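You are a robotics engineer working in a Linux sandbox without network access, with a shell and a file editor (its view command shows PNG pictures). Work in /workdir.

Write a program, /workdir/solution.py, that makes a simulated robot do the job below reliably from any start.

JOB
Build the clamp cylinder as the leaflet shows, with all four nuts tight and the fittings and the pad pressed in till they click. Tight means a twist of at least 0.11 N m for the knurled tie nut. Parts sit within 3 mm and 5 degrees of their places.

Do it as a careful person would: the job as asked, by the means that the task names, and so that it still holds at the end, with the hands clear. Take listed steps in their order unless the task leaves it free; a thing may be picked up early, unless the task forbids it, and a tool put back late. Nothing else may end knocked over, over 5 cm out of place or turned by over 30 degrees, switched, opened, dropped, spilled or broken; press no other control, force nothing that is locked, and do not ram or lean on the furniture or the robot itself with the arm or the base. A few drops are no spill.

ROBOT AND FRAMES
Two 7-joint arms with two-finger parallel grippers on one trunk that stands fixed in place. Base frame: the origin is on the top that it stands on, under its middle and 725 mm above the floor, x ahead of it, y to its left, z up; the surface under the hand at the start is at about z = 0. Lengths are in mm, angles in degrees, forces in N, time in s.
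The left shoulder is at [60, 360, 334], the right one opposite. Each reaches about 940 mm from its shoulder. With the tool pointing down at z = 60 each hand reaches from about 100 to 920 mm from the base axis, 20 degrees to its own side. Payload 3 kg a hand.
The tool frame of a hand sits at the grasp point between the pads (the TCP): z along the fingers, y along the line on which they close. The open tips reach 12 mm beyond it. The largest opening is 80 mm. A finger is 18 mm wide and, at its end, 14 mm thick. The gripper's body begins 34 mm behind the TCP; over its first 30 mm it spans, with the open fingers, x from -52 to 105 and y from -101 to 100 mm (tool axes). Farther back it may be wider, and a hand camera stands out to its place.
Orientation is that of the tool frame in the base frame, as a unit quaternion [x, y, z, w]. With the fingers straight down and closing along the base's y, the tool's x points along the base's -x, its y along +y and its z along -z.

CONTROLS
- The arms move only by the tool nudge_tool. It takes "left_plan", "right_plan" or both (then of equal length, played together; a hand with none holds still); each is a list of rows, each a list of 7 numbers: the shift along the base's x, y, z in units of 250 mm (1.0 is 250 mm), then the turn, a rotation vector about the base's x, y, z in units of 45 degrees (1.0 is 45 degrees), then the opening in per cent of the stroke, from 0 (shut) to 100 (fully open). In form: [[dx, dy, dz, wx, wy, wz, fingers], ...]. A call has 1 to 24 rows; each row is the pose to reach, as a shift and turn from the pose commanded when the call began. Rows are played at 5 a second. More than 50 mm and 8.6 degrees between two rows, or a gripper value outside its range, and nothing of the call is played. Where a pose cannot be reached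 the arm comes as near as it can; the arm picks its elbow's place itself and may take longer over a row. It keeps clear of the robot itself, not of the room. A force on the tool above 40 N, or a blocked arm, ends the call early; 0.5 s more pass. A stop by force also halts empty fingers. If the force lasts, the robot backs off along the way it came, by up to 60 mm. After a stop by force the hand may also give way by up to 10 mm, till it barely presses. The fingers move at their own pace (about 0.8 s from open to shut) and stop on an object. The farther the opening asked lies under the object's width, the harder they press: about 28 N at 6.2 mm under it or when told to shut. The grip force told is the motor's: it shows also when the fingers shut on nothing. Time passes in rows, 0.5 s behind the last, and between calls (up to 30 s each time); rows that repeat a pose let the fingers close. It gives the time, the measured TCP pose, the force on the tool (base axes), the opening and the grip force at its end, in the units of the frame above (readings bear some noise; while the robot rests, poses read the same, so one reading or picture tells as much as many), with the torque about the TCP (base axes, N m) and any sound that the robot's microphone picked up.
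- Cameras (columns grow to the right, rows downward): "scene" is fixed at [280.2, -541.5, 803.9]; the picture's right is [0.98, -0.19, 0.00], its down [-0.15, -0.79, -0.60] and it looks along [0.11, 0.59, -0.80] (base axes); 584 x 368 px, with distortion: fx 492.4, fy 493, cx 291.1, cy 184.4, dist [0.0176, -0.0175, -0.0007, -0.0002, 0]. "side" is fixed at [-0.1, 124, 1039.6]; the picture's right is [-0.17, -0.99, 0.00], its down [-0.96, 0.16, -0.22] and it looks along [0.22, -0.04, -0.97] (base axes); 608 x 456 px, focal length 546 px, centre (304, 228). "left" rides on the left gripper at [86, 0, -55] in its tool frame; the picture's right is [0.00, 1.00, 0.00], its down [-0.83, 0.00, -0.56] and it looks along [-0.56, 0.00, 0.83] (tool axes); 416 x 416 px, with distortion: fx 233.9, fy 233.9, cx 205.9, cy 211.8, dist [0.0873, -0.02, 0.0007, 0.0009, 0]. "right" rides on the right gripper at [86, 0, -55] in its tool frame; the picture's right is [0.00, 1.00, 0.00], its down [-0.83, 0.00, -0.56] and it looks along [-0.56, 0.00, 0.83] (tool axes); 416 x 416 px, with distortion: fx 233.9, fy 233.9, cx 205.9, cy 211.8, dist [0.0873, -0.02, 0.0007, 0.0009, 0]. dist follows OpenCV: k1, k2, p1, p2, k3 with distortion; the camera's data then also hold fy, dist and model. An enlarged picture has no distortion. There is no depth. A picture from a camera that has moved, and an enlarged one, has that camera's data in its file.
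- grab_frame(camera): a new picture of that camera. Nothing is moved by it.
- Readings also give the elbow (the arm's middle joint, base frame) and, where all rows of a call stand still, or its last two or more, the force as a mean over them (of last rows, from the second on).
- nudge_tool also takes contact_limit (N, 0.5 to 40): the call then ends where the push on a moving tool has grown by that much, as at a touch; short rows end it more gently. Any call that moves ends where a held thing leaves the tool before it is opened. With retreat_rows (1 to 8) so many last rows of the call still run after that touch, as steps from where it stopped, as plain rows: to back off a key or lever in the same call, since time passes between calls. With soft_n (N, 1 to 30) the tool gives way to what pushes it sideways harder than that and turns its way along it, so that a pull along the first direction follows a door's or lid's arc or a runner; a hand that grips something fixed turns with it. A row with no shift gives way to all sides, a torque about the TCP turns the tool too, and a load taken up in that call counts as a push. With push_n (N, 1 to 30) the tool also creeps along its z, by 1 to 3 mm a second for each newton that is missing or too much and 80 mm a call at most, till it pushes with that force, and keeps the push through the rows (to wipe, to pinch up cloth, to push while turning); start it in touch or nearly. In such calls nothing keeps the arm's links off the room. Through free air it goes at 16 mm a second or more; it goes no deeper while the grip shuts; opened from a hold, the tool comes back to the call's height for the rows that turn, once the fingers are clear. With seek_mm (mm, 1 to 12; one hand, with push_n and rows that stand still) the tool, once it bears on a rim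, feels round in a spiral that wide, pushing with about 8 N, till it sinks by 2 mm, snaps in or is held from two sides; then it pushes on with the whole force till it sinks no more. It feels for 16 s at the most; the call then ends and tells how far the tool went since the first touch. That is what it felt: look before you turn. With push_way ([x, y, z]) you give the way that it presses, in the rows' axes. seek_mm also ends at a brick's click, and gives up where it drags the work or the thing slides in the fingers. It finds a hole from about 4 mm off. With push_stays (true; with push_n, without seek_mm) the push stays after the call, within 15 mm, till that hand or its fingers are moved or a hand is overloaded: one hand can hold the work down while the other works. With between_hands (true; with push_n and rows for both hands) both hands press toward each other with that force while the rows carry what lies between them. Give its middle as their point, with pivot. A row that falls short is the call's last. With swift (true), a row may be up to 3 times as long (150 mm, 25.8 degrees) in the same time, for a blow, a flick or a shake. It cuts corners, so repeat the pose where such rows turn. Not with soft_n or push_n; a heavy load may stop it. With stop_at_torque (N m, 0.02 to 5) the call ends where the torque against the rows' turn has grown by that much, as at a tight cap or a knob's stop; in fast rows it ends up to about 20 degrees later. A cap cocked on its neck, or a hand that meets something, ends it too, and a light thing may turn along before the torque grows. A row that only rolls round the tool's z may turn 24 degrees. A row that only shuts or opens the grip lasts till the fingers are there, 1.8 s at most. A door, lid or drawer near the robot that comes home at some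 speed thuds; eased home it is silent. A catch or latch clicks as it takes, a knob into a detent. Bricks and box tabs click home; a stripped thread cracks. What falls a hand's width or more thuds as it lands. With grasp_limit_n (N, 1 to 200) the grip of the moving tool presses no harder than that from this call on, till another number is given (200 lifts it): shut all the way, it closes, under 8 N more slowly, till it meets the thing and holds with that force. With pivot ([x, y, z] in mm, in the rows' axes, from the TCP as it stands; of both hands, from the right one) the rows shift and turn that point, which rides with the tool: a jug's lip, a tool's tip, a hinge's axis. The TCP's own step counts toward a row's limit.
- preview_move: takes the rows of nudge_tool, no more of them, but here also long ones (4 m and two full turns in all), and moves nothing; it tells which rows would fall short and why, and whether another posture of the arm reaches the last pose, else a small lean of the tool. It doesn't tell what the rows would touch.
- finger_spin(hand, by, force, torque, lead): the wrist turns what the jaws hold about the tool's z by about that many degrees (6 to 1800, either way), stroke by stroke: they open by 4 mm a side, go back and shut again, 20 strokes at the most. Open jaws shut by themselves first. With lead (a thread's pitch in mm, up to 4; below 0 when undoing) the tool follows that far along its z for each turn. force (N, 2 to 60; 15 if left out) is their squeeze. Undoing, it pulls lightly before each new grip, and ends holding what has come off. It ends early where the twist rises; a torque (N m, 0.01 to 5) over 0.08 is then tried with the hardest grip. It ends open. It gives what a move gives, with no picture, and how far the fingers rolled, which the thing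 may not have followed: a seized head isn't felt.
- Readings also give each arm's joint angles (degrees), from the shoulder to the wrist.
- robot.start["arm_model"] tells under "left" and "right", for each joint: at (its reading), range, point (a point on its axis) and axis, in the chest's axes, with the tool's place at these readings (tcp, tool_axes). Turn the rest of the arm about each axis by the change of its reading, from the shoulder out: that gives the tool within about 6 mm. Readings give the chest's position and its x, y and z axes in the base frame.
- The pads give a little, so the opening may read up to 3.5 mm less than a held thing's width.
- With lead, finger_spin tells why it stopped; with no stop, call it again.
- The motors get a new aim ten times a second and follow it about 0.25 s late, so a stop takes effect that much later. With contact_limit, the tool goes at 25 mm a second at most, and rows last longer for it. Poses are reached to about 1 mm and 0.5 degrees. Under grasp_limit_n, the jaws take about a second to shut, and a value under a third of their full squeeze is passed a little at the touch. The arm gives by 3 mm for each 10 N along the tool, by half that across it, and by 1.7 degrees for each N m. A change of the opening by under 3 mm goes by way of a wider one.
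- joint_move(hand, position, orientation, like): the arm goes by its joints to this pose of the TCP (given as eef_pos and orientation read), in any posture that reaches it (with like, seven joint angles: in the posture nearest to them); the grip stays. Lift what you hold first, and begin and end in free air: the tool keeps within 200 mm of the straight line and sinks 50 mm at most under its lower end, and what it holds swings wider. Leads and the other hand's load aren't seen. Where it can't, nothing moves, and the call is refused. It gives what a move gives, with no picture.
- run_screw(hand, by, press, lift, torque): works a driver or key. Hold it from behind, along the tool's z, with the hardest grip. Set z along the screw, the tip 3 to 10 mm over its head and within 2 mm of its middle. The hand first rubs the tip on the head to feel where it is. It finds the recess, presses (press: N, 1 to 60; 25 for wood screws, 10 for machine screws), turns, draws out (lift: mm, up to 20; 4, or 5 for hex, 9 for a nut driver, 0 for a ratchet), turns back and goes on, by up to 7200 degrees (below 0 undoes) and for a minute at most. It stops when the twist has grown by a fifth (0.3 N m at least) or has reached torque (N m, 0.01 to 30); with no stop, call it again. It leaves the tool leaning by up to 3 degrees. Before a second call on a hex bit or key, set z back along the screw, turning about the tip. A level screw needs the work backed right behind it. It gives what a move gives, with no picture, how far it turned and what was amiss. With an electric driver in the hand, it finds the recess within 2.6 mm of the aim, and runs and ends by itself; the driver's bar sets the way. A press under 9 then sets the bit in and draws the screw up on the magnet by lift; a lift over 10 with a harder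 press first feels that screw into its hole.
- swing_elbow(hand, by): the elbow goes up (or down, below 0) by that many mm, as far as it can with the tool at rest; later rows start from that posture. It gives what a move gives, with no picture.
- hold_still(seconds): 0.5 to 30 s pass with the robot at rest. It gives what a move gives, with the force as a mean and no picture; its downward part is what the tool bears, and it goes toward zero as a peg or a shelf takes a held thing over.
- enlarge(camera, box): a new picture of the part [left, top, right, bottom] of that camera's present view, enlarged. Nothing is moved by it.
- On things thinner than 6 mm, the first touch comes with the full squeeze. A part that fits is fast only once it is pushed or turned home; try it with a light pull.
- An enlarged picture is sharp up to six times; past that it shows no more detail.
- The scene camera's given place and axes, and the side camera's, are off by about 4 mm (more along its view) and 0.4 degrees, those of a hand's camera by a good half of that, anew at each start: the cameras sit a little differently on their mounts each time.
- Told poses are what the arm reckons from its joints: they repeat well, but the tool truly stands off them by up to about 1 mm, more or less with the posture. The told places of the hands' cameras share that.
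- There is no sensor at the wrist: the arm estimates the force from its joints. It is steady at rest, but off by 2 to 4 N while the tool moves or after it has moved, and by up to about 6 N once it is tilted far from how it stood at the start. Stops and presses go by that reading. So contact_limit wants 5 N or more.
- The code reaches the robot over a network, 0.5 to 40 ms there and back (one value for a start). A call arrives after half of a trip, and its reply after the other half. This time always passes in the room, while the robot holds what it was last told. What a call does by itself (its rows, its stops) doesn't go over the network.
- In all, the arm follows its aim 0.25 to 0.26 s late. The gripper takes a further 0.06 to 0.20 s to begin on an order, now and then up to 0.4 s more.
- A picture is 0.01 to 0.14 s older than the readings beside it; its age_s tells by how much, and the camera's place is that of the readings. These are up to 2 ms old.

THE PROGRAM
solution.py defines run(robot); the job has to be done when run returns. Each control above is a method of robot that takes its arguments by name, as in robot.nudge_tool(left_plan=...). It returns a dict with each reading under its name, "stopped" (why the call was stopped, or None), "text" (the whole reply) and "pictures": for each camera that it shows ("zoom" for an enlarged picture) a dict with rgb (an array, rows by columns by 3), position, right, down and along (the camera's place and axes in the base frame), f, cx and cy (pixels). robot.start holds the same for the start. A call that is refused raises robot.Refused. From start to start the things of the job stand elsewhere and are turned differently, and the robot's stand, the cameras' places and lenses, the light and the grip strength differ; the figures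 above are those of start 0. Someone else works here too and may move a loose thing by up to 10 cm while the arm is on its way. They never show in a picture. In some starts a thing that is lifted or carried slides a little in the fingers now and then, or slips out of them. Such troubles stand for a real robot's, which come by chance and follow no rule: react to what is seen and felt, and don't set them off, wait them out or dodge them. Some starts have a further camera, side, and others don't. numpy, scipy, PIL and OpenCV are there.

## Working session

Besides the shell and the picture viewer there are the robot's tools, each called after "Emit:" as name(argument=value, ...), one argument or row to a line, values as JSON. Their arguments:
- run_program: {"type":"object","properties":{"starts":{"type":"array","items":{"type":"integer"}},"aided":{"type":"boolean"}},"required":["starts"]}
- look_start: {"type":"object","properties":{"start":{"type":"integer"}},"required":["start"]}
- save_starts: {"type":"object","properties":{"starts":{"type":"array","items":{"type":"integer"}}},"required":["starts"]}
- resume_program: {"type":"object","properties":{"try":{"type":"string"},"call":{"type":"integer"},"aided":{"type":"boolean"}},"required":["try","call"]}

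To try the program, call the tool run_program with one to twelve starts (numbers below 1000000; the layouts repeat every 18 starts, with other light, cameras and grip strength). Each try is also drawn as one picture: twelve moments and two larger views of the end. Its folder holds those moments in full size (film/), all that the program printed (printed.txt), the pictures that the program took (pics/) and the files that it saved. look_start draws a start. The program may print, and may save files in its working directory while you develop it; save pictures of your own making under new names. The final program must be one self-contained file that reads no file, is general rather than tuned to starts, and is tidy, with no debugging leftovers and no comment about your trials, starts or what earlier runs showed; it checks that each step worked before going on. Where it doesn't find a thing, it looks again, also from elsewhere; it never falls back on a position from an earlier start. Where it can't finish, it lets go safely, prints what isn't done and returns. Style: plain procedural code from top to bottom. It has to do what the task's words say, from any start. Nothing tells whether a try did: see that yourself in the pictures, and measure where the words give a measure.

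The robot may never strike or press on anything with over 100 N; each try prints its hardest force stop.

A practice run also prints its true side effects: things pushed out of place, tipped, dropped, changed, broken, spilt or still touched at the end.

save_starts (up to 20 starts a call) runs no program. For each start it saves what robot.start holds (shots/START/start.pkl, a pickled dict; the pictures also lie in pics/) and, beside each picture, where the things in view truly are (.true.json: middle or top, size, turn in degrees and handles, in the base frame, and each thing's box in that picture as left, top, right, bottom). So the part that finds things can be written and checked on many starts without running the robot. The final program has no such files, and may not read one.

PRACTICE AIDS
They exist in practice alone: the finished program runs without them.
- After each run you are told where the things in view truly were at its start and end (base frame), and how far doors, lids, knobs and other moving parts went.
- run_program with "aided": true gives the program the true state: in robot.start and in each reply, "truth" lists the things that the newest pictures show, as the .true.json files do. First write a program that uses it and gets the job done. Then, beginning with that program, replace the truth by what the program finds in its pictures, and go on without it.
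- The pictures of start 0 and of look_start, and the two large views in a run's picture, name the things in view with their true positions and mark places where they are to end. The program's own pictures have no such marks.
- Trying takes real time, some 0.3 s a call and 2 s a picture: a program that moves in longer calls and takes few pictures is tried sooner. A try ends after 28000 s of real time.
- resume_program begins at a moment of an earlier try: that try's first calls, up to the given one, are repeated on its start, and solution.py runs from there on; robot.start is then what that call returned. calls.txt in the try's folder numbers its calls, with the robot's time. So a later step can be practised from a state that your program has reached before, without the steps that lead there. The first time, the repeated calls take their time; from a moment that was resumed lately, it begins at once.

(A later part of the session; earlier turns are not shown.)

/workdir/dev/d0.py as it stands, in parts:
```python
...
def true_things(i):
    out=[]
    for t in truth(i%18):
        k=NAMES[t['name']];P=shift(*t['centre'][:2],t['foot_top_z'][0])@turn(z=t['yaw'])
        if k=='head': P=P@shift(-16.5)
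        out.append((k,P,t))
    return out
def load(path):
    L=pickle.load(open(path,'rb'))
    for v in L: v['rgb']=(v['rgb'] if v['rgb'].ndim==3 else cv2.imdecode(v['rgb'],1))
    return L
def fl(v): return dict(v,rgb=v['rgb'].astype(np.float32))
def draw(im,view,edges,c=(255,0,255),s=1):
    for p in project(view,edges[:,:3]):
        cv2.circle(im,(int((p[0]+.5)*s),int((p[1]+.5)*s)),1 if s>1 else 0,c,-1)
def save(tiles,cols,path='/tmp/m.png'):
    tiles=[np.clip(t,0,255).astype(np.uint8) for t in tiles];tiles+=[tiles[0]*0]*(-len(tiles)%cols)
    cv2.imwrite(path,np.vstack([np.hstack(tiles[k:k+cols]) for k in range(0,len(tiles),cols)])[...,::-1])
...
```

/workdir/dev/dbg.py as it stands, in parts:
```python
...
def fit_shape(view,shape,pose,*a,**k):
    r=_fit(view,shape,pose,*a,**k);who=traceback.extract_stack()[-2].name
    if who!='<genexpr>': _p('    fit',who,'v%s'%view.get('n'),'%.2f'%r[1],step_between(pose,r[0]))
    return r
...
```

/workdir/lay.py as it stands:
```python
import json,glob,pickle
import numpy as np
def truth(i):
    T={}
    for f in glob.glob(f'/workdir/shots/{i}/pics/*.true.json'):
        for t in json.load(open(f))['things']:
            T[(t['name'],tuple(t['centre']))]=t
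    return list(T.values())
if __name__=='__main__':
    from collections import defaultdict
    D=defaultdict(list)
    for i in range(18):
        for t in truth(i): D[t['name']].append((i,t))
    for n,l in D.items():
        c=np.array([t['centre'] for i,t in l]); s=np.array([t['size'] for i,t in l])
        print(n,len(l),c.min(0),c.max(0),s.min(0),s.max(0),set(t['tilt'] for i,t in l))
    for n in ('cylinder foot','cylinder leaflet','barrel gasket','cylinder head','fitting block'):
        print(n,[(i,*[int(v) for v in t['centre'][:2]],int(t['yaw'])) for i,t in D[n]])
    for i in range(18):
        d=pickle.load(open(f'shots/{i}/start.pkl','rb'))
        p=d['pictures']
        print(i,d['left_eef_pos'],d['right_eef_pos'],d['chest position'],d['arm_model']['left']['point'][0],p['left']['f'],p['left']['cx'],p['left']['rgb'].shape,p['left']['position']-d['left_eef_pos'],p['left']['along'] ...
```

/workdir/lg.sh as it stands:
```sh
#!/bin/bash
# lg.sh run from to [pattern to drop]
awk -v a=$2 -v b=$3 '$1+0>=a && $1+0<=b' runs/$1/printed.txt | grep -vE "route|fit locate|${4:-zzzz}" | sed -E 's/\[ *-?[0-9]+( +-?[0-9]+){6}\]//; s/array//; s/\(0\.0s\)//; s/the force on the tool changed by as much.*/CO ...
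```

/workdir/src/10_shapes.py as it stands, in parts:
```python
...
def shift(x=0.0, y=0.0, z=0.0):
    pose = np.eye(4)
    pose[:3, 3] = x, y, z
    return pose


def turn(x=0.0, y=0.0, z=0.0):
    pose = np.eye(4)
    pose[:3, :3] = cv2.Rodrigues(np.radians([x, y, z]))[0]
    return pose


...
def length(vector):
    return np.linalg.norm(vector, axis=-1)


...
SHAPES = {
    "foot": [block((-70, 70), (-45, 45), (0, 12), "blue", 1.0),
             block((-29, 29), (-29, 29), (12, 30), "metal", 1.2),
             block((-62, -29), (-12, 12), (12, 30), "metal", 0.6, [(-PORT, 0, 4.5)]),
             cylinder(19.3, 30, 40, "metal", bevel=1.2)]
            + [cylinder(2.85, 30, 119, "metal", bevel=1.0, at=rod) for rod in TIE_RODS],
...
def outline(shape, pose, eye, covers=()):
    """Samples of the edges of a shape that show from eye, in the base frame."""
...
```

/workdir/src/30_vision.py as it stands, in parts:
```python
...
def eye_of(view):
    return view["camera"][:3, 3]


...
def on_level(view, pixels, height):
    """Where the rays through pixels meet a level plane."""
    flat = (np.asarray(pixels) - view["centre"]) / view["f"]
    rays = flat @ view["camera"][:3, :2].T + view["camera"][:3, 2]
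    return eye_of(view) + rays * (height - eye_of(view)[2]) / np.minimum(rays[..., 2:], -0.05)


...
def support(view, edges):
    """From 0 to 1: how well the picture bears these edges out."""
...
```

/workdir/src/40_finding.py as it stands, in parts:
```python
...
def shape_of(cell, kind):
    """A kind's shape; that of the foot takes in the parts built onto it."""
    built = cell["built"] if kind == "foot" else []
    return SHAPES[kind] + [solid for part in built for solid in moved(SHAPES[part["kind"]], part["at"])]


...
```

```bash
cd /workdir; ./lg.sh 028_start27 0 82 "recognise.*None|is_workable" | tail -32; cat > /tmp/a.py <<'E'
exec(open('/workdir/dev/d0.py').read())
tiles=[]
for i in (27,22,32,23):
    L=load('runs/028_start%d/log.pkl'%i)
    for v in [v for v in L if 'check_heading' in v['by']][:6]:
        c=on_level(v,np.array([207.,207]),20)
        k,P,t=min([x for x in true_things(i) if x[0] in('foot','head')],key=lambda x:length(x[1][:2,3]-c[:2]))
        if length(P[:2,3]-c[:2])>60: continue
        im=v['rgb'].copy();v=fl(v);S=SHAPES[k];P,s=fit_shape(v,S,P,4,covers=v['hand'])
        if s<.4: continue
        print(i,v['n'],k,[[round(support(v,outline(sh,P@turn(z=a),eye_of(v),[(S,P@turn(z=a))]+v['hand'])),2) for a in range(0,360,180 if k=='foot' else 90)] for sh in(S[1:2],S)])
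        if k=='foot': draw(im,v,outline(S[1:2],P,eye_of(v),[(S,P)]+v['hand']));tiles.append(cv2.resize(im,(416,416)))
save(tiles[:8],4)
E
python3 /tmp/a.py
```

```text
 5.5 recognise v30 ['nut', 'pad'] -> ('nut', 0.6, '[ 372.7 -169. 0. ] h-0 l0') (0.2s)
 42.5 #36 l nudge 9 [429.9, 632.3, 300.6] F [-1.6, -0.4, -0.1] w 79.9 0.0 
 44.6 #37 l joint 0 [429.5, 631.7, 300.5] F [0.2, 0.2, 0.0] w 79.9 0.1 
 46.1 #38 r nudge 5 [559.6, -19.6, 379.9] F [0.0, -0.1, -0.3] w 79.9 0.0 
 46.1 find_leaflet (np.float32(0.15), '[383.6 166.6 -0. ] h-28 l56') (0.3s)
 46.1 recognise v32 ['red fitting'] -> ('red fitting', 0.55, '[ 416.5 -143.6 7.7] h144 l90') (0.6s)
 46.1 recognise v33 ['piston', 'buffer ring', 'bush'] -> ('bush', 0.64, '[577.8 39.1 0. ] h-0 l0') (0.1s)
 46.1 place_foot ========== foot call 41 real 112
 46.1 plan_transfer ('right', 13, 'tilt 0', '[320.3 8.4 0. ] h-116 l0') (1.6s)
 60.9 #42 r nudge 8 [319.4, 8.3, 192.9] F [-1.0, -0.5, -0.1] w 76.9 0.1 
 60.9 fit close_in v35 0.60 [-2.5 -1.3 0. 0. 0. 0. ]
 60.9 fit_in_views ('[317.9 7.1 0. ] h-116 l0', ([ 0.1, -0. , 0. , 0. , 0. , 0. ])) 
 60.9 !! Setback in pick_up: the part lies the other way round
 60.9 place_foot ========== foot call 45 real 138
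 60.9 plan_transfer ('right', 13, 'tilt 0', '[317.9 7.1 0. ] h64 l0') (1.6s)
 60.9 fit close_in v38 0.66 [-0.1 0.1 0. 0. 0. -0. ]
 60.9 fit_in_views ('[317.9 7.2 0. ] h64 l0', ([ 0.1, -0. , 0. , 0. , 0. , -0. ])) 
 74.0 #49 r nudge 3 [319.0, 7.2, 138.3] F [0.2, -0.2, -0.8] w 76.9 0.1 
 74.0 fit close_in v40 0.66 [ 0. 0.1 0. 0. 0. -0. ]
 74.0 fit_in_views ('[318. 7.2 0. ] h64 l0', ([ 0.1, -0.1, 0. , 0. , 0. , 0. ])) (0.1s)
 76.0 #51 r nudge 6 {'cl': 8} [318.2, 7.2, 112.6] F [-0.3, 0.6, -0.6] w 76.9 0.1 
 77.7 #52 r nudge 2 [318.1, 7.3, 112.6] F [0.4, 1.8, -0.7] w 65.0 23.3 
 77.7 forget foot 
 77.7 fit check_grip v41 0.65 [-0.1 -0.1 0.5 0. -0. 0. ]
 79.2 #54 r nudge 3 [318.1, 8.1, 143.2] F [0.3, 0.9, 1.0] w 0.0 16.1 row 3: the held thing left the tool; the commanded pose is now the measured one
 79.2 !! Setback in pick_up: the part did not come up with the hand
 80.3 #55 r nudge 1 [317.8, 7.1, 143.2] F [1.0, 0.7, 0.4] w 20.1 0.1 
 81.5 #56 r nudge 3 [317.9, 7.8, 188.4] F [1.1, 0.9, -1.0] w 20.1 0.0 
 81.5 place_foot ========== foot call 56 real 172
Not done: gasket, barrel, piston, buffer ring, head, bush, nut, nut, nut, nut, red fitting, blue fitting, pad (the part did not come up with the hand).
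 
END t=266 real=528 built=0 ['61 foot: the part lies the other way round', '79 foot: the part did not come up with the hand', '119 foot: the part did not come up with the 
27 6 foot [[0.78, 0.78], [0.76, 0.63]]
27 26 head [[0.81, 0.07, 0.13, 0.08], [0.84, 0.66, 0.66, 0.63]]
27 36 foot [[0.73, 0.67], [0.64, 0.55]]
27 39 foot [[0.72, 0.67], [0.64, 0.56]]
27 44 foot [[0.78, 0.79], [0.77, 0.65]]
27 47 foot [[0.75, 0.76], [0.7, 0.59]]
22 6 foot [[0.74, 0.74], [0.73, 0.63]]
22 24 head [[0.89, 0.12, 0.1, 0.11], [0.84, 0.63, 0.64, 0.63]]
22 33 foot [[0.76, 0.76], [0.61, 0.51]]
22 124 head [[0.83, 0.05, 0.1, 0.03], [0.87, 0.68, 0.75, 0.66]]
32 6 foot [[0.81, 0.81], [0.76, 0.66]]
32 15 head [[0.87, 0.11, 0.1, 0.1], [0.87, 0.69, 0.65, 0.64]]
32 31 foot [[0.76, 0.78], [0.65, 0.54]]
32 94 head [[0.88, 0.08, 0.16, 0.15], [0.89, 0.69, 0.76, 0.75]]
23 6 foot [[0.71, 0.65], [0.73, 0.68]]
23 23 head [[0.58, 0.05, 0.06, 0.02], [0.71, 0.55, 0.52, 0.54]]
23 81 head [[0.82, 0.11, 0.12, 0.1], [0.83, 0.63, 0.67, 0.63]]
23 84 head [[0.8, 0.1, 0.11, 0.1], [0.83, 0.63, 0.68, 0.64]]
23 87 head [[0.8, 0.1, 0.11, 0.1], [0.83, 0.63, 0.68, 0.64]]
23 90 head [[0.81, 0.1, 0.12, 0.1], [0.84, 0.63, 0.68, 0.64]]
```

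View /tmp/m.png

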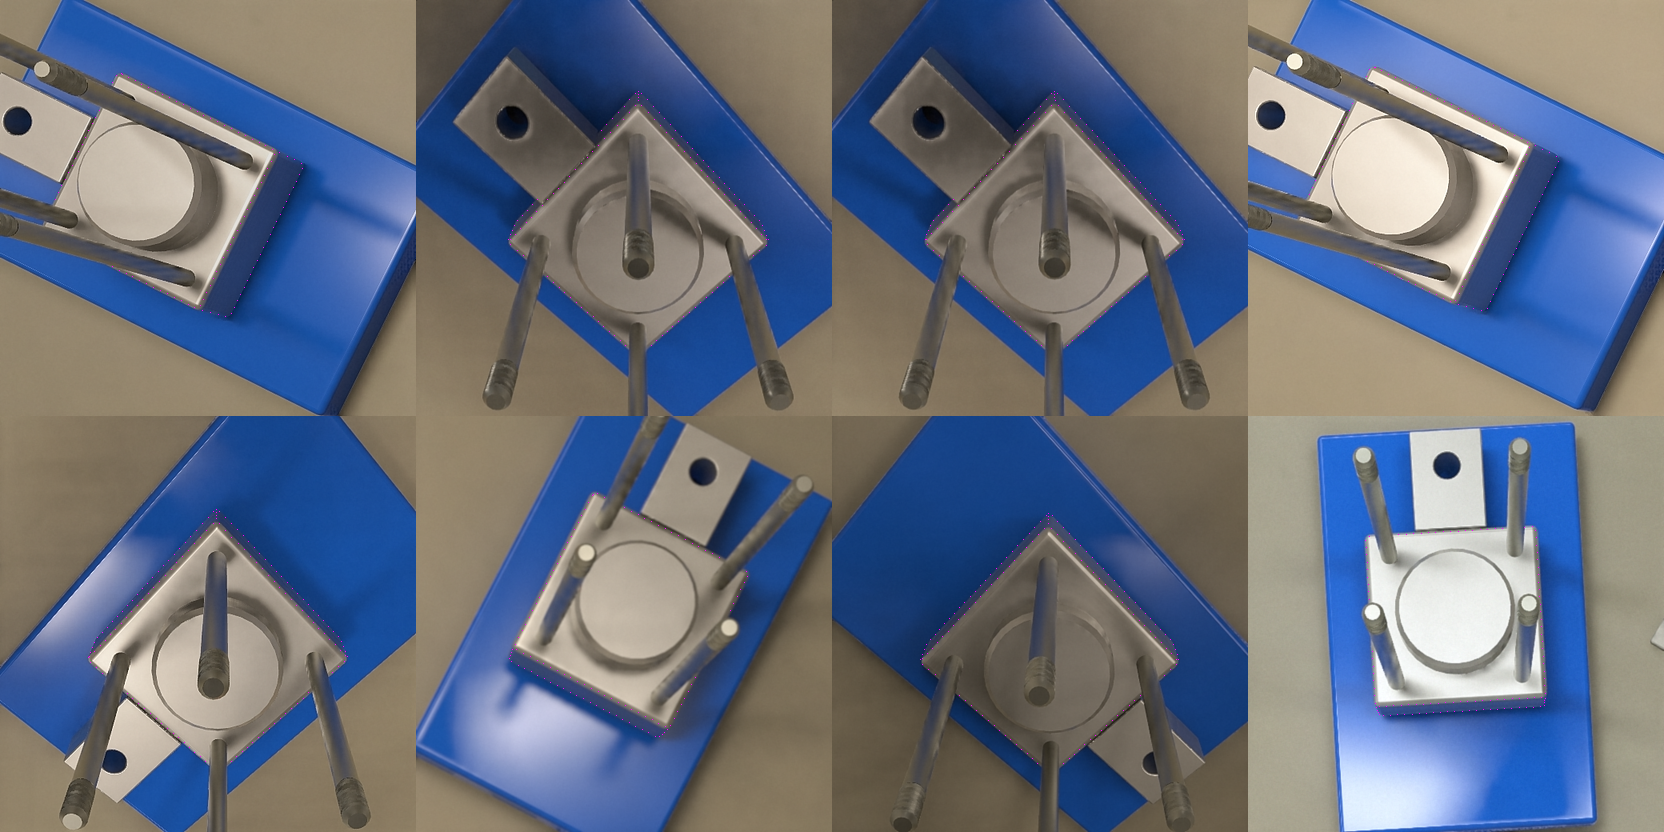

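```bash
cd /workdir && grep -A3 "forget foot" runs/028_start32/printed.txt | head -8 | cut -c1-150; grep -A3 "forget foot" runs/028_start22/printed.txt | head -4 | cut -c1-150; grep -h "left the tool" runs/028_start27/printed.txt | cut -c1-150; echo; ./lg.sh 028_start22 55 82 "recognise.*None|is_workable|fit" | tail -14; grep -h -B2 "stopped on its way" runs/028_start22/printed.txt runs/028_start32/printed.txt | grep -v END | cut -c1-220
```

```text
  76.6   forget foot (0.0s)
  76.6     fit check_grip v33 0.56 [ 0.  -0.3  0.4  0.   0.   0. ]
  77.9    #45 r nudge 3  [312.7, 283.5, 142.8] F [-1.0, -0.6, -15.2] w 64.8 37.3 [ 49  39  22  92 -18  51 -60]  
  77.9   route 10 (0.1s)
--
 326.6   forget foot (0.0s)
 326.6   recognise v100 ['foot'] -> None (1.7s)
 326.6   recognise v101 ['nut', 'pad'] -> None (1.1s)
  57.9   forget foot (0.0s)
  57.9     fit check_grip v35 0.53 [-0.2 -0.1  0.7  0.  -0.1 -0. ]
  59.8    #47 r nudge 3  [309.9, 383.7, 143.6] F [2.1, -0.2, -14.6] w 65.0 42.2 [ 59  60  22  54 -21  68 -28]  
  59.8   route 7 (0.0s)
  79.2    #54 r nudge 3  [318.1, 8.1, 143.2] F [0.3, 0.9, 1.0] w 0.0 16.1 [ 31   3  23 147  -2  28  37]  row 3 (right hand): the held thing left the t
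 119.4    #74 l nudge 3  [319.6, 6.0, 144.8] F [0.3, 0.7, -0.5] w 0.0 17.0 [ 50   1   3 149   0  28 -17]  row 3 (left hand): the held thing left the t
 165.7    #90 l nudge 3  [319.2, 9.8, 148.6] F [-0.3, -0.3, -1.4] w 0.0 18.1 [ 48   0   4 150   0  28 -17]  row 3 (left hand): the held thing left the
 211.7    #106 l nudge 3  [317.3, 12.4, 145.2] F [-0.9, -0.1, -0.4] w 0.7 0.1 [ 47   0   6 150   0  28 -17]  row 3 (left hand): the held thing left th
 258.0    #122 l nudge 3  [317.2, 14.8, 145.2] F [-0.2, -0.2, 1.2] w 0.0 10.9 [ 42   0  10 151   0  28 -18]  row 3 (left hand): the held thing left th

 66.3 #52 r nudge 1 [320.7, 340.3, 110.6] F [2.0, 0.4, -0.5] w 76.8 0.0 
 67.6 #53 r nudge 4 [320.4, 339.9, 155.8] F [2.6, 0.4, -1.6] w 76.8 0.1 
 67.6 add_part ========== gasket call 53 real 154
 67.6 plan_transfer ('right', 21, 'tilt 0', '[205.2 171.1 12. ] h-0 l0') (1.4s)
 71.1 #54 r nudge 7 [204.7, 171.5, 101.9] F [2.0, 0.2, -0.1] w 60.8 0.1 
 72.7 #57 r nudge 4 [209.1, 170.7, 34.7] F [2.1, 0.3, 0.0] w 60.8 0.0 
 73.9 #59 r nudge 3 {'cl': 8} [207.5, 171.2, 20.9] F [0.8, 0.2, -0.5] w 60.8 0.0 
 75.6 #60 r nudge 2 [207.5, 171.2, 21.0] F [0.7, -0.1, -0.6] w 48.6 3.3 
 75.6 forget gasket 
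 76.8 #62 r nudge 3 [207.8, 170.5, 51.3] F [1.6, -1.0, -1.1] w 48.6 3.8 
 79.0 #63 r nudge 7 [315.0, 333.9, 174.5] F [2.9, 0.3, 1.3] w 37.6 0.0 row 7: the held thing left the tool; the commanded pose is now the measured one
 79.0 !! Setback in travel: the hand was stopped on its way
 79.9 #64 r nudge 1 [315.1, 333.7, 174.3] F [2.9, 0.1, 1.4] w 49.4 0.0 
 79.9 add_part ========== gasket call 64 real 173
  76.8   route 7 (0.1s)
  79.0    #63 r nudge 7  [315.0, 333.9, 174.5] F [2.9, 0.3, 1.3] w 37.6 0.0 [63 44  8 76 -7 60 60]  row 7 (right hand): the held thing left the tool; the commanded pose is now the measured one
  79.0 !! Setback in travel: the hand was stopped on its way
--
 300.6   route 11 (0.1s)
 301.7    #202 l nudge 11  [103.3, 231.3, 66.5] F [-0.6, -0.4, -0.7] w 10.3 0.1 [ 67   6   2 167   0  57   0]  row 3 (left hand): the held thing left the tool; the commanded pose is now the measured one
 301.7 !! Setback in travel: the hand was stopped on its way
--
 386.4   route 15 (0.0s)
 388.9    #269 r nudge 15  [423.8, 79.2, 140.8] F [2.9, -0.8, 0.0] w 0.0 32.4 [ 33  20  17 122  -9  38 -93]  row 10 (right hand): the held thing left the tool; the commanded pose is now the measured one
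 388.9 !! Setback in travel: the hand was stopped on its way
--
 820.6    #546 r nudge 14  [429.4, -632.2, 299.8] F [1.0, -0.8, 0.2] w 36.9 0.1 [ 16 -20 -50 137 -17  57  -7]  
                                                                                                                                                                                                                            
--
 913.4    #572 l nudge 24  [367.9, 326.3, 133.4] F [-2.8, 2.3, 2.8] w 14.0 38.0 [ 19   5 -36 153  51  71  18]  
 914.3    #573 l nudge 1  [366.8, 325.3, 109.9] F [-3.4, 3.2, 6.5] w 14.0 37.9 [ 23  11 -39 152  56  71  13]  row 1 (left hand): the force on the tool passed its limit at 40 N (the readings are from after the 
 914.3 !! Setback in travel: the hand was stopped on its way
--
 997.8    #638 l joint 0  [429.3, 632.1, 300.3] F [-0.8, 0.2, 0.6] w 37.7 0.1 [ 36 -35 -67 135 -35  64   6]  
                                                                                                                                                                                                                            
```

```bash
cd /workdir && awk '$1>=185 && $1<=228' runs/028_start23/printed.txt | grep -v "fit\|route" | cut -c1-200 | tail -22; grep -n "stopped" runs/028_start22/calls.txt | head -5 | cut -c1-300
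```

```text
 201.4    #145 r joint 0  [429.9, -631.2, 300.4] F [-0.8, -0.4, -0.5] w 39.8 0.0 [ 36 -35 -67 135 -35  65   6]  
 204.2    #146 l joint 0  [429.2, 631.5, 300.6] F [-0.7, 2.3, 0.0] w 80.0 0.0 [-36 -12   0 137   0  55 -21]  
 209.1    #147 l nudge 21  [80.3, -139.3, 100.0] F [-0.8, 1.2, 0.6] w 69.8 0.1 [ 33  38  45 118   6  60  48]  
 211.2    #148 l joint 0  [80.5, -139.8, 100.4] F [-1.0, 0.7, -0.7] w 69.8 0.0 [ 76  28   0 116  33  68  28]  
 211.2   recognise v79 ['nut'] -> ('nut', 0.5, '[  28.8 -145.2    7.6] h64 l90') (0.6s)
 213.0    #153 l nudge 3  [78.8, -140.1, 83.5] F [-0.3, 1.7, 0.7] w 69.8 0.0 [ 76  30   1 116  33  66  28]  
 213.0 !! Setback in pick_up: the fingers do not get to the part
 214.1    #154 l nudge 3  [79.3, -140.0, 127.7] F [1.0, 1.4, -0.8] w 69.8 0.0 [ 75  25   1 117  32  70  30]  
 214.1 add_part ========== head call 154 real 371
 214.1   plan_transfer ('left', 83, 'tilt 52', '[  73.2 -138.8   -0. ] h153 l0') (5.8s)
 219.1    #155 l nudge 2  [91.8, -146.9, 113.7] F [-1.1, 2.5, 0.2] w 69.8 0.0 [ 73  30   1 111  33  76  28]  
 219.1    REFUSED joint_move the robot refused joint_move: it found no way there; nothing moved
 219.1 !! Setback in travel: the hand has no way to its goal
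 220.3    #157 l nudge 3  [91.4, -147.4, 159.0] F [0.8, 1.4, -0.9] w 69.8 0.1 [ 72  25   2 111  32  79  30]  
 220.3 add_part ========== head call 157 real 382
 220.3   plan_transfer ('left', 106, 'tilt 42', '[  73.2 -138.8   -0. ] h153 l0') (3.9s)
 225.1    #158 l nudge 2  [77.0, -140.1, 100.4] F [0.3, 0.8, -0.4] w 69.8 0.1 [ 76  28   1 116  33  68  28]  
 226.2    #162 l nudge 3  [76.1, -140.1, 90.4] F [0.0, 0.2, 0.6] w 69.8 0.0 [ 76  29   1 116  33  67  28]  
 226.2 !! Setback in pick_up: the fingers do not get to the part
 227.3    #163 l nudge 3  [76.3, -140.4, 135.1] F [-0.1, 1.5, -0.5] w 69.8 0.0 [ 76  24   1 116  32  71  31]  
 227.3 add_part ========== head call 163 real 396
 227.3   plan_transfer ('left', 133, 'tilt 52', '[  73.3 -138.7   -0. ] h153 l0') (3.8s)
```

```bash
cd /workdir && awk '$1>=893 && $1<=935' runs/028_start32/printed.txt | grep -v "fit_in\|recognise.*None" | cut -c1-150 | tr -s ' ' | tail -26; grep -B3 "no longer\|NOT SEEN" runs/028_start32/printed.txt | grep "fit \|!!" | grep -v END| cut -c1-120
```

```text
 914.3 #573 l nudge 1 [366.8, 325.3, 109.9] F [-3.4, 3.2, 6.5] w 14.0 37.9 [ 23 11 -39 152 56 71 13] row 1 (left hand): the force on the tool
 914.3 !! Setback in travel: the hand was stopped on its way
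 915.4 #574 l nudge 3 [367.1, 325.4, 155.3] F [-2.1, 0.8, 0.8] w 14.0 38.0 [ 23 0 -41 155 48 71 22] 
 915.4 add_part ========== red fitting call 574 real 1860
 915.4 route 2 (0.1s)
 916.7 #575 l nudge 2 [367.1, 326.0, 104.1] F [-0.4, 1.6, 3.2] w 14.0 37.9 [ 23 12 -38 152 56 71 12] 
 918.5 #576 l joint 0 [366.5, 325.9, 104.9] F [-3.3, 1.0, 1.2] w 14.0 38.2 [-16 9 0 153 51 65 17] 
 918.5 fit check_grip v244 0.83 [-0.1 0.1 0. 0. -0.1 -0. ]
 918.5 fit locate_foot v245 0.67 [ 1. 2.4 0.7 0. 0. -0.3]
 920.0 #579 l nudge 3 [369.5, 328.5, 64.6] F [-1.4, 1.5, 3.1] w 14.0 38.0 [-16 17 0 150 53 62 11] 
 920.0 fit locate_foot v246 0.59 [-1.3 0.2 -0.6 0. 0. -0.1]
 921.2 #581 l nudge 1 [368.1, 327.8, 60.9] F [1.2, 1.3, 3.2] w 14.0 37.9 [-16 18 0 150 54 62 11] 
 921.2 line_up [366.6 324.4 19.5] h76 l0 (20.1s)
 922.6 #582 l nudge 6 {'contact_limit': 6} [368.3, 327.7, 55.2] F [0.2, 0.8, 2.1] w 14.0 38.1 [-16 19 0 150 54 61 10] row 4 (left hand): the
 923.7 #583 l nudge 3 {'push_n': 9} [368.1, 327.3, 53.2] F [0.4, -0.1, 2.6] w 14.0 38.3 [-16 19 0 149 54 61 10] 
 925.1 #584 l nudge 3 {'contact_limit': 6} [367.9, 327.0, 46.0] F [-0.6, -2.6, 2.7] w 14.0 37.9 [-16 21 0 149 55 60 9] snap row 3 (left hand
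 925.1 lower want 0.0 got 0.4 off [ 0.4 -1.4] (9.8s)
 926.5 #585 l nudge 1 [368.0, 327.0, 46.0] F [-0.8, 1.6, 2.6] w 26.9 0.1 [-16 21 0 149 55 60 9] 
 928.8 #586 l nudge 9 [367.1, 328.8, 170.8] F [-1.6, -1.4, 0.9] w 26.9 0.1 [-16 -2 -1 154 46 73 24] 
 928.8 fit locate_foot v247 0.73 [ 0.9 -1.5 -0. 0. 0. -0.7]
 928.8 fit is_seated v248 0.89 [-0.2 -0.2 0.1 0. 0. -0. ]
 928.8 is_seated True (2.6s)
 928.8 add_part ========== blue fitting call 588 real 1898
 928.8 plan_transfer ('right', 22, 'tilt 24', '[174.8 232.3 0. ] h-1 l0') (1.7s)
 928.8 route 11 (0.1s)
 933.7 #589 l nudge 11 [429.6, 631.7, 300.3] F [-1.2, -0.9, 0.1] w 26.9 0.1 [-24 -13 -11 137 -2 55 -19] 
 203.0     fit locate_foot v72 0.61 [ 0.3  0.4 -0.   0.   0.  -0.1]
 203.0     fit is_seated v73 0.00 [0. 0. 0. 0. 0. 0.]
 203.0 !! NOT SEEN SEATED
 326.6 !! Setback in line_up: the foot is no longer where it was seen
 551.0     fit close_in v159 0.03 [-0.   1.7  0.   0.   0.   0. ]
 551.0 !! Setback in pick_up: the part is no longer where it was seen
 565.2 !! Setback in line_up: the foot is no longer where it was seen
```

```bash
cd /workdir && grep -B12 "^ 914.3 *#573" runs/028_start32/printed.txt | grep -v "fit_in" | cut -c1-150 | tr -s ' ' | tail -6; grep -n "fit locate_foot" runs/028_start32/printed.txt | awk '$6<0.5' | cut -c1-100; cat > /tmp/a.py <<'E'
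exec(open('/workdir/dev/d0.py').read())
L=load('runs/028_start32/log.pkl');tiles=[]
for v in [L[73]]+[v for v in L if v['t'] in(326.6,565.2) and 'scan' not in v['by']]+[L[159],L[244],L[245]]:
    im=v['rgb'].copy();print(v['n'],v['by'][-3:])
    if 'locate_foot' in v['by']:
        f=[t for t in v['things'] if t['kind']=='foot'][0];draw(im,v,outline(shape_of(v,'foot'),f['pose'],eye_of(v),v['hand']+v['load']))
    tiles.append(cv2.resize(im,(416,416)))
save(tiles[:8],4)
E
python3 /tmp/a.py
```

```text
 906.4 forget red fitting (0.0s)
 906.4 fit check_grip v243 0.79 [ 2.5 -0.1 -3.8 0. -3.8 -0. ]
 907.6 #571 l nudge 3 [102.8, 195.7, 56.1] F [0.9, 1.4, 1.5] w 14.0 37.6 [ 66 15 1 158 8 62 1] 
 907.6 route 25 (0.4s)
 913.4 #572 l nudge 24 [367.9, 326.3, 133.4] F [-2.8, 2.3, 2.8] w 14.0 38.0 [ 19 5 -36 153 51 71 18] 
 914.3 #573 l nudge 1 [366.8, 325.3, 109.9] F [-3.4, 3.2, 6.5] w 14.0 37.9 [ 23 11 -39 152 56 71 13] row 1 (left hand): the force on the tool
298: 326.6     fit locate_foot v98 0.22 [-2.5  0.3  0.6  0.   0.   0.2]
543: 565.2     fit locate_foot v166 0.30 [ 4.6 -1.6 -0.1  0.   0.  -0.5]
73 ['is_seated', 'look_at_part', 'look_at']
97 ['check_grip', 'look_at_part', 'look_at']
98 ['line_up', 'locate_foot', 'look_at']
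165 ['check_grip', 'look_at_part', 'look_at']
166 ['line_up', 'locate_foot', 'look_at']
159 ['close_in', 'look_at_part', 'look_at']
244 ['check_grip', 'look_at_part', 'look_at']
245 ['line_up', 'locate_foot', 'look_at']
```

View /tmp/m.png

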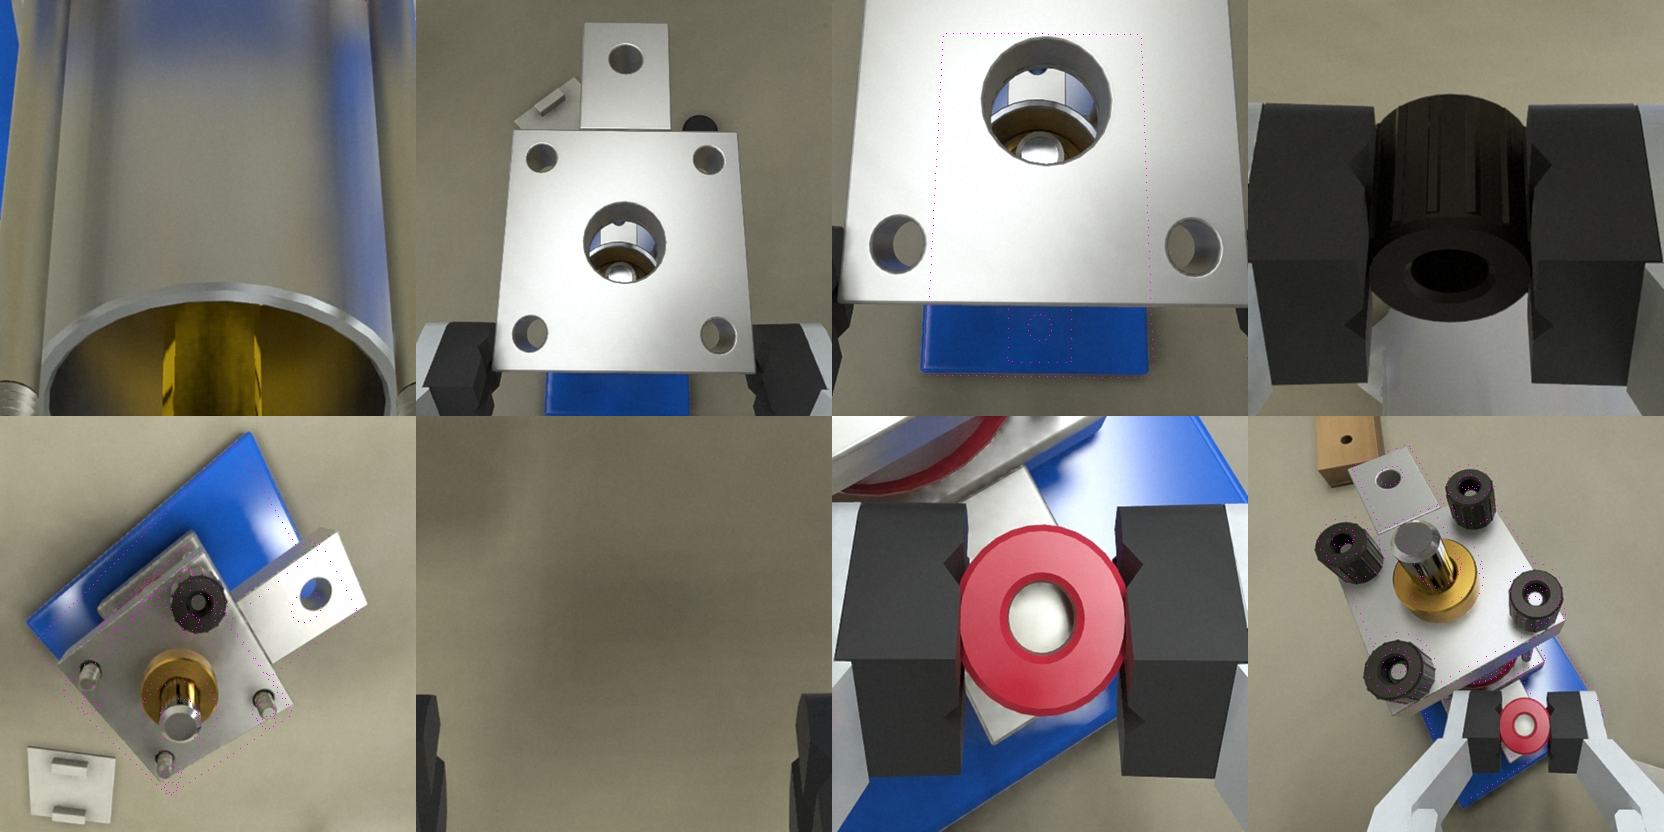

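```bash
cd /workdir && grep -h "calibrate_camera" runs/02[58]*/printed.txt | cut -c1-100; sed -n 572,574p runs/028_start32/calls.txt | cut -c1-400; grep -h "recognise.*-> ('nut" runs/028_start32/printed.txt runs/028_start23/printed.txt| cut -c1-120; grep -B3 "fit locate_foot v166" runs/028_start32/printed.txt | cut -c1-150;  grep "fit_in_views ('\[3[78]" runs/028_start32/printed.txt | awk '$1>500 && $1<620' | cut -c1-110; cat > /tmp/a.py <<'E'
exec(open('/workdir/dev/d0.py').read())
L=load('runs/028_start32/log.pkl');v=fl(L[166])
f=[t for t in v['things'] if t['kind']=='foot'][0];S=shape_of(v,'foot')
for z in (-6,-3,0,3,6):
    p,s=fit_shape(v,S,shift(z=z)@f['pose'],15,(20,20,1,0,0,20),v['hand']+v['load']);print(z,s,p[:3,3])
for i,r in ((32,'028'),):
    save([cv2.resize(v['rgb'],(416,416)) for v in L[:4]],4)
E
python3 /tmp/a.py
```

```text
   3.8   calibrate_camera [ 0.1  1.   2.4 -0.2  0.  -0.1] (1.5s)
   6.4   calibrate_camera [ 3.1 -1.7 -3.7  0.2 -0.   0.1] (1.9s)
   3.5   calibrate_camera [-1.6  0.3  2.6 -0.1 -0.   0.1] (1.6s)
   5.2   calibrate_camera [-0.6 -0.8 -3.5  0.   0.  -0.1] (2.0s)
   3.8   calibrate_camera [ 5.7  0.5 -3.4  0.2 -0.  -0. ] (1.4s)
   5.4   calibrate_camera [ 1.7  0.6 -2.1 -0.1  0.  -0. ] (1.8s)
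   3.4   calibrate_camera [ 1.4 -1.6 -3.5 -0.3 -0.   0.1] (1.5s)
   5.1   calibrate_camera [ 2.5 -1.5  1.2  0.1  0.   0.1] (1.8s)
   3.6   calibrate_camera [ 6.1  1.1 -5.5  0.   0.  -0.1] (2.1s)
   5.5   calibrate_camera [ 1.3  2.4 -1.5  0.2  0.  -0.1] (2.7s)
   4.2   calibrate_camera [-1.5  0.5  4.2 -0.1  0.   0.1] (1.9s)
   6.5   calibrate_camera [ 0.8 -1.5 -0.6 -0.3  0.   0.2] (2.5s)
   3.8   calibrate_camera [-0.6 -0.2 -0.8  0.   0.  -0.1] (2.1s)
   5.5   calibrate_camera [-1.1  1.1  0.7  0.1 -0.   0.1] (2.4s)
   3.8   calibrate_camera [ 3.8  0.8 -4.4  0.   0.  -0.2] (2.1s)
   5.7   calibrate_camera [ 1.5 -1.1  1.   0.3  0.  -0.2] (2.7s)
572 913.4 s nudge_tool
573 914.3 s nudge_tool
574 915.4 s nudge_tool
   5.7   recognise v24 ['nut', 'pad'] -> ('nut', 0.77, '[294.4 -87.2   0. ] h-1 l0') (0.1s)
   5.7   recognise v25 ['nut', 'pad'] -> ('nut', 0.81, '[290.2  14.3   0. ] h0 l0') (0.1s)
   5.7   recognise v26 ['nut', 'pad'] -> ('nut', 0.8, '[281.4  83.3   0. ] h0 l0') (0.2s)
   5.7   recognise v27 ['nut', 'pad'] -> ('nut', 0.73, '[491.5 -94.4   0. ] h0 l0') (0.1s)
 555.7   recognise v161 ['nut', 'pad'] -> ('nut', 0.8, '[243.8  41.3   0. ] h0 l0') (0.1s)
   6.5   recognise v16 ['nut', 'pad'] -> ('nut', 0.79, '[161.5 -68.8   0. ] h0 l0') (0.1s)
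   6.5   recognise v17 ['nut', 'pad'] -> ('nut', 0.71, '[420.  -92.1   0. ] h0 l0') (0.1s)
   6.5   recognise v26 ['nut', 'pad'] -> ('nut', 0.68, '[ 230.1 -185.3    0. ] h-0 l0') (0.1s)
   6.5   recognise v27 ['nut', 'pad'] -> ('nut', 0.6, '[ 437.2 -136.6    0. ] h-0 l0') (0.1s)
 211.2   recognise v79 ['nut'] -> ('nut', 0.5, '[  28.8 -145.2    7.6] h64 l90') (0.6s)
 561.7   route 14 (0.1s)
 565.2    #368 r nudge 14  [356.7, 293.7, 183.4] F [-0.6, -2.0, -0.8] w 13.8 37.6 [ 63  38   2  84  -1  57 -91]  
 565.2     fit check_grip v165 0.67 [-0.  -0.   0.  -0.  -0.1  0. ]
 565.2     fit locate_foot v166 0.30 [ 4.6 -1.6 -0.1  0.   0.  -0.5]
 571.2   fit_in_views ('[389.3 277.3   0.1] h-77 l0', array([-0.1,  0. , -0.2,  0. ,  0. ,  0. ])) (0.1s)
 572.7   fit_in_views ('[388.9 277.8   0.7] h-77 l0', array([ 0.1, -0.1,  0. ,  0. ,  0. ,  0.1])) (0.1s)
 579.4   fit_in_views ('[388.6 276.9  -0. ] h-77 l0', array([-0.1,  0. , -0.2,  0. ,  0. ,  0. ])) (0.1s)
 581.2   fit_in_views ('[388.7 277.1  -0.2] h-77 l0', array([-0. ,  0.1, -0.1,  0. ,  0. ,  0. ])) (0.1s)
 582.6   fit_in_views ('[388.8 277.6   0.4] h-77 l0', array([-0. , -0.1, -0.2,  0. ,  0. ,  0. ])) (0.1s)
-6 0.31331659454146243 [387.03 278.37  -6.07]
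-3 0.2922772057920113 [387.21 278.32  -3.12]
0 0.29856024117305363 [387.19 278.38   0.06]
3 0.3826548037321671 [388.63 277.22   2.08]
6 0.3325967207450092 [391.18 277.2    4.39]
```

```bash
cd /workdir && ls runs/028_start32/film | tail -8; grep "^ 914.3 *#573" runs/028_start32/printed.txt
```

```text
04_184s.png
05_234s.png
06_327s.png
07_407s.png
08_569s.png
09_785s.png
10_872s.png
11_998s.png
 914.3    #573 l nudge 1  [366.8, 325.3, 109.9] F [-3.4, 3.2, 6.5] w 14.0 37.9 [ 23  11 -39 152  56  71  13]  row 1 (left hand): the force on the tool passed its limit at 40 N (the readings are from after the 
```

```bash
cd /workdir && ./lg.sh 028_start22 79 700 "recognise.*None|fit|find_leaf|#" | cut -c1-130 | head -70
```

```text
 79.0 !! Setback in travel: the hand was stopped on its way
 79.9 add_part ========== gasket call 64 real 173
 90.4 plan_transfer ('right', 17, 'tilt 0', '[240.2 222.2 12. ] h-1 l0') (1.4s)
 120.3 forget gasket 
 120.3 !! Setback in pick_up: the part is no longer where it was seen
 122.0 add_part ========== gasket call 85 real 229
 132.1 plan_transfer ('right', 17, 'tilt 0', '[240.5 222.4 12. ] h-0 l0') (1.0s)
 161.3 forget gasket 
 161.3 !! Setback in pick_up: the part is no longer where it was seen
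 162.9 add_part ========== gasket call 106 real 285
 173.1 plan_transfer ('right', 18, 'tilt 0', '[234.7 220.3 0. ] h0 l0') (0.2s)
 207.3 forget gasket 
 213.1 line_up [321.4 341.6 28.7] h103 l0 (9.8s)
 217.0 lower want 46.0 got 46.0 off [-0.2 0.2] (5.2s)
 219.6 is_seated True (2.2s)
 219.6 add_part ========== barrel call 143 real 372
 219.6 plan_transfer ('right', 13, 'tilt 0', '[311.7 143.8 0. ] h-0 l0') (1.3s)
 232.4 forget barrel 
 237.7 line_up [321.4 341.4 33.3] h103 l0 (10.3s)
 245.2 lower want 0.0 got 1.4 off [ 0.2 -0.2] (12.5s)
 248.1 is_seated True (2.1s)
 248.1 add_part ========== piston call 167 real 426
 248.1 plan_transfer ('right', 18, 'tilt 12', '[252.7 -67.9 0. ] h-0 l0') (2.4s)
 256.9 forget piston 
 263.8 line_up [322.2 342.5 39.4] h-177 l0 (14.3s)
 271.0 lower want 0.0 got 2.8 off [0.3 0.4] (12.0s)
 273.0 is_seated True (2.4s)
 273.0 add_part ========== buffer ring call 188 real 475
 273.0 plan_transfer ('left', 50, 'tilt 52', '[ 94.2 239.5 0. ] h1 l0') (1.3s)
 299.5 forget buffer ring 
 301.7 !! Setback in travel: the hand was stopped on its way
 303.8 add_part ========== buffer ring call 204 real 516
 308.3 recognise v109 ['buffer ring', 'bush'] -> ('buffer ring', 0.81, '[ 94.1 236. 0. ] h-0 l0') (0.1s)
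 308.3 plan_transfer ('left', 43, 'tilt 52', '[ 94.1 236. 0. ] h-0 l0') (0.9s)
 322.7 forget buffer ring 
 330.6 line_up [318.6 343.6 53.9] h3 l0 (13.4s)
 335.3 lower want 55.0 got 55.3 off [-0.1 0.6] (8.5s)
 337.3 is_seated True (2.5s)
 337.3 add_part ========== head call 234 real 581
 337.3 plan_transfer ('right', 31, 'tilt 12', '[ 343.4 -286.9 -0. ] h-137 l0') (5.1s)
 361.8 forget head 
 369.5 line_up [321.3 341.8 88.8] h103 l0 (15.8s)
 374.1 lower want 0.0 got 1.4 off [-0. 0.8] (7.6s)
 376.3 is_seated True (1.9s)
 376.3 add_part ========== bush call 259 real 648
 376.3 plan_transfer ('right', 17, 'tilt 0', '[ 519.1 -168.7 0. ] h-0 l0') (1.1s)
 385.3 forget bush 
 388.9 !! Setback in travel: the hand was stopped on its way
 390.9 add_part ========== bush call 271 real 669
 403.7 recognise v138 ['bush'] -> ('bush', 0.6, '[432. -74. 22.] h0 l180') (1.4s)
 403.7 plan_transfer None (0.1s)
 403.7 plan_transfer None (0.1s)
 403.7 plan_transfer None (0.1s)
 403.7 plan_transfer None (0.1s)
 403.7 plan_transfer None (0.1s)
 403.7 plan_transfer ('left', 15, 'tilt 180', '[432. -74. 22.] h0 l180') (0.3s)
 417.3 forget bush 
 425.7 plan_transfer None (0.2s)
 425.7 plan_transfer None (0.2s)
 425.7 plan_transfer None (0.2s)
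 425.7 plan_transfer None (0.2s)
 425.7 plan_transfer None (0.2s)
 425.7 plan_transfer ('left', 12, 'tilt 131', '[250. -90. 22.] h-0 l180') (0.3s)
 435.1 forget bush 
 441.4 plan_transfer None (0.4s)
 441.4 plan_transfer None (0.3s)
 441.4 plan_transfer None (0.2s)
 441.4 plan_transfer None (0.4s)
 441.4 plan_transfer None (0.2s)
 441.4 plan_transfer ('left', 11, 'tilt 131', '[250. -90. 22.] h-100 l180') (0.5s)
```

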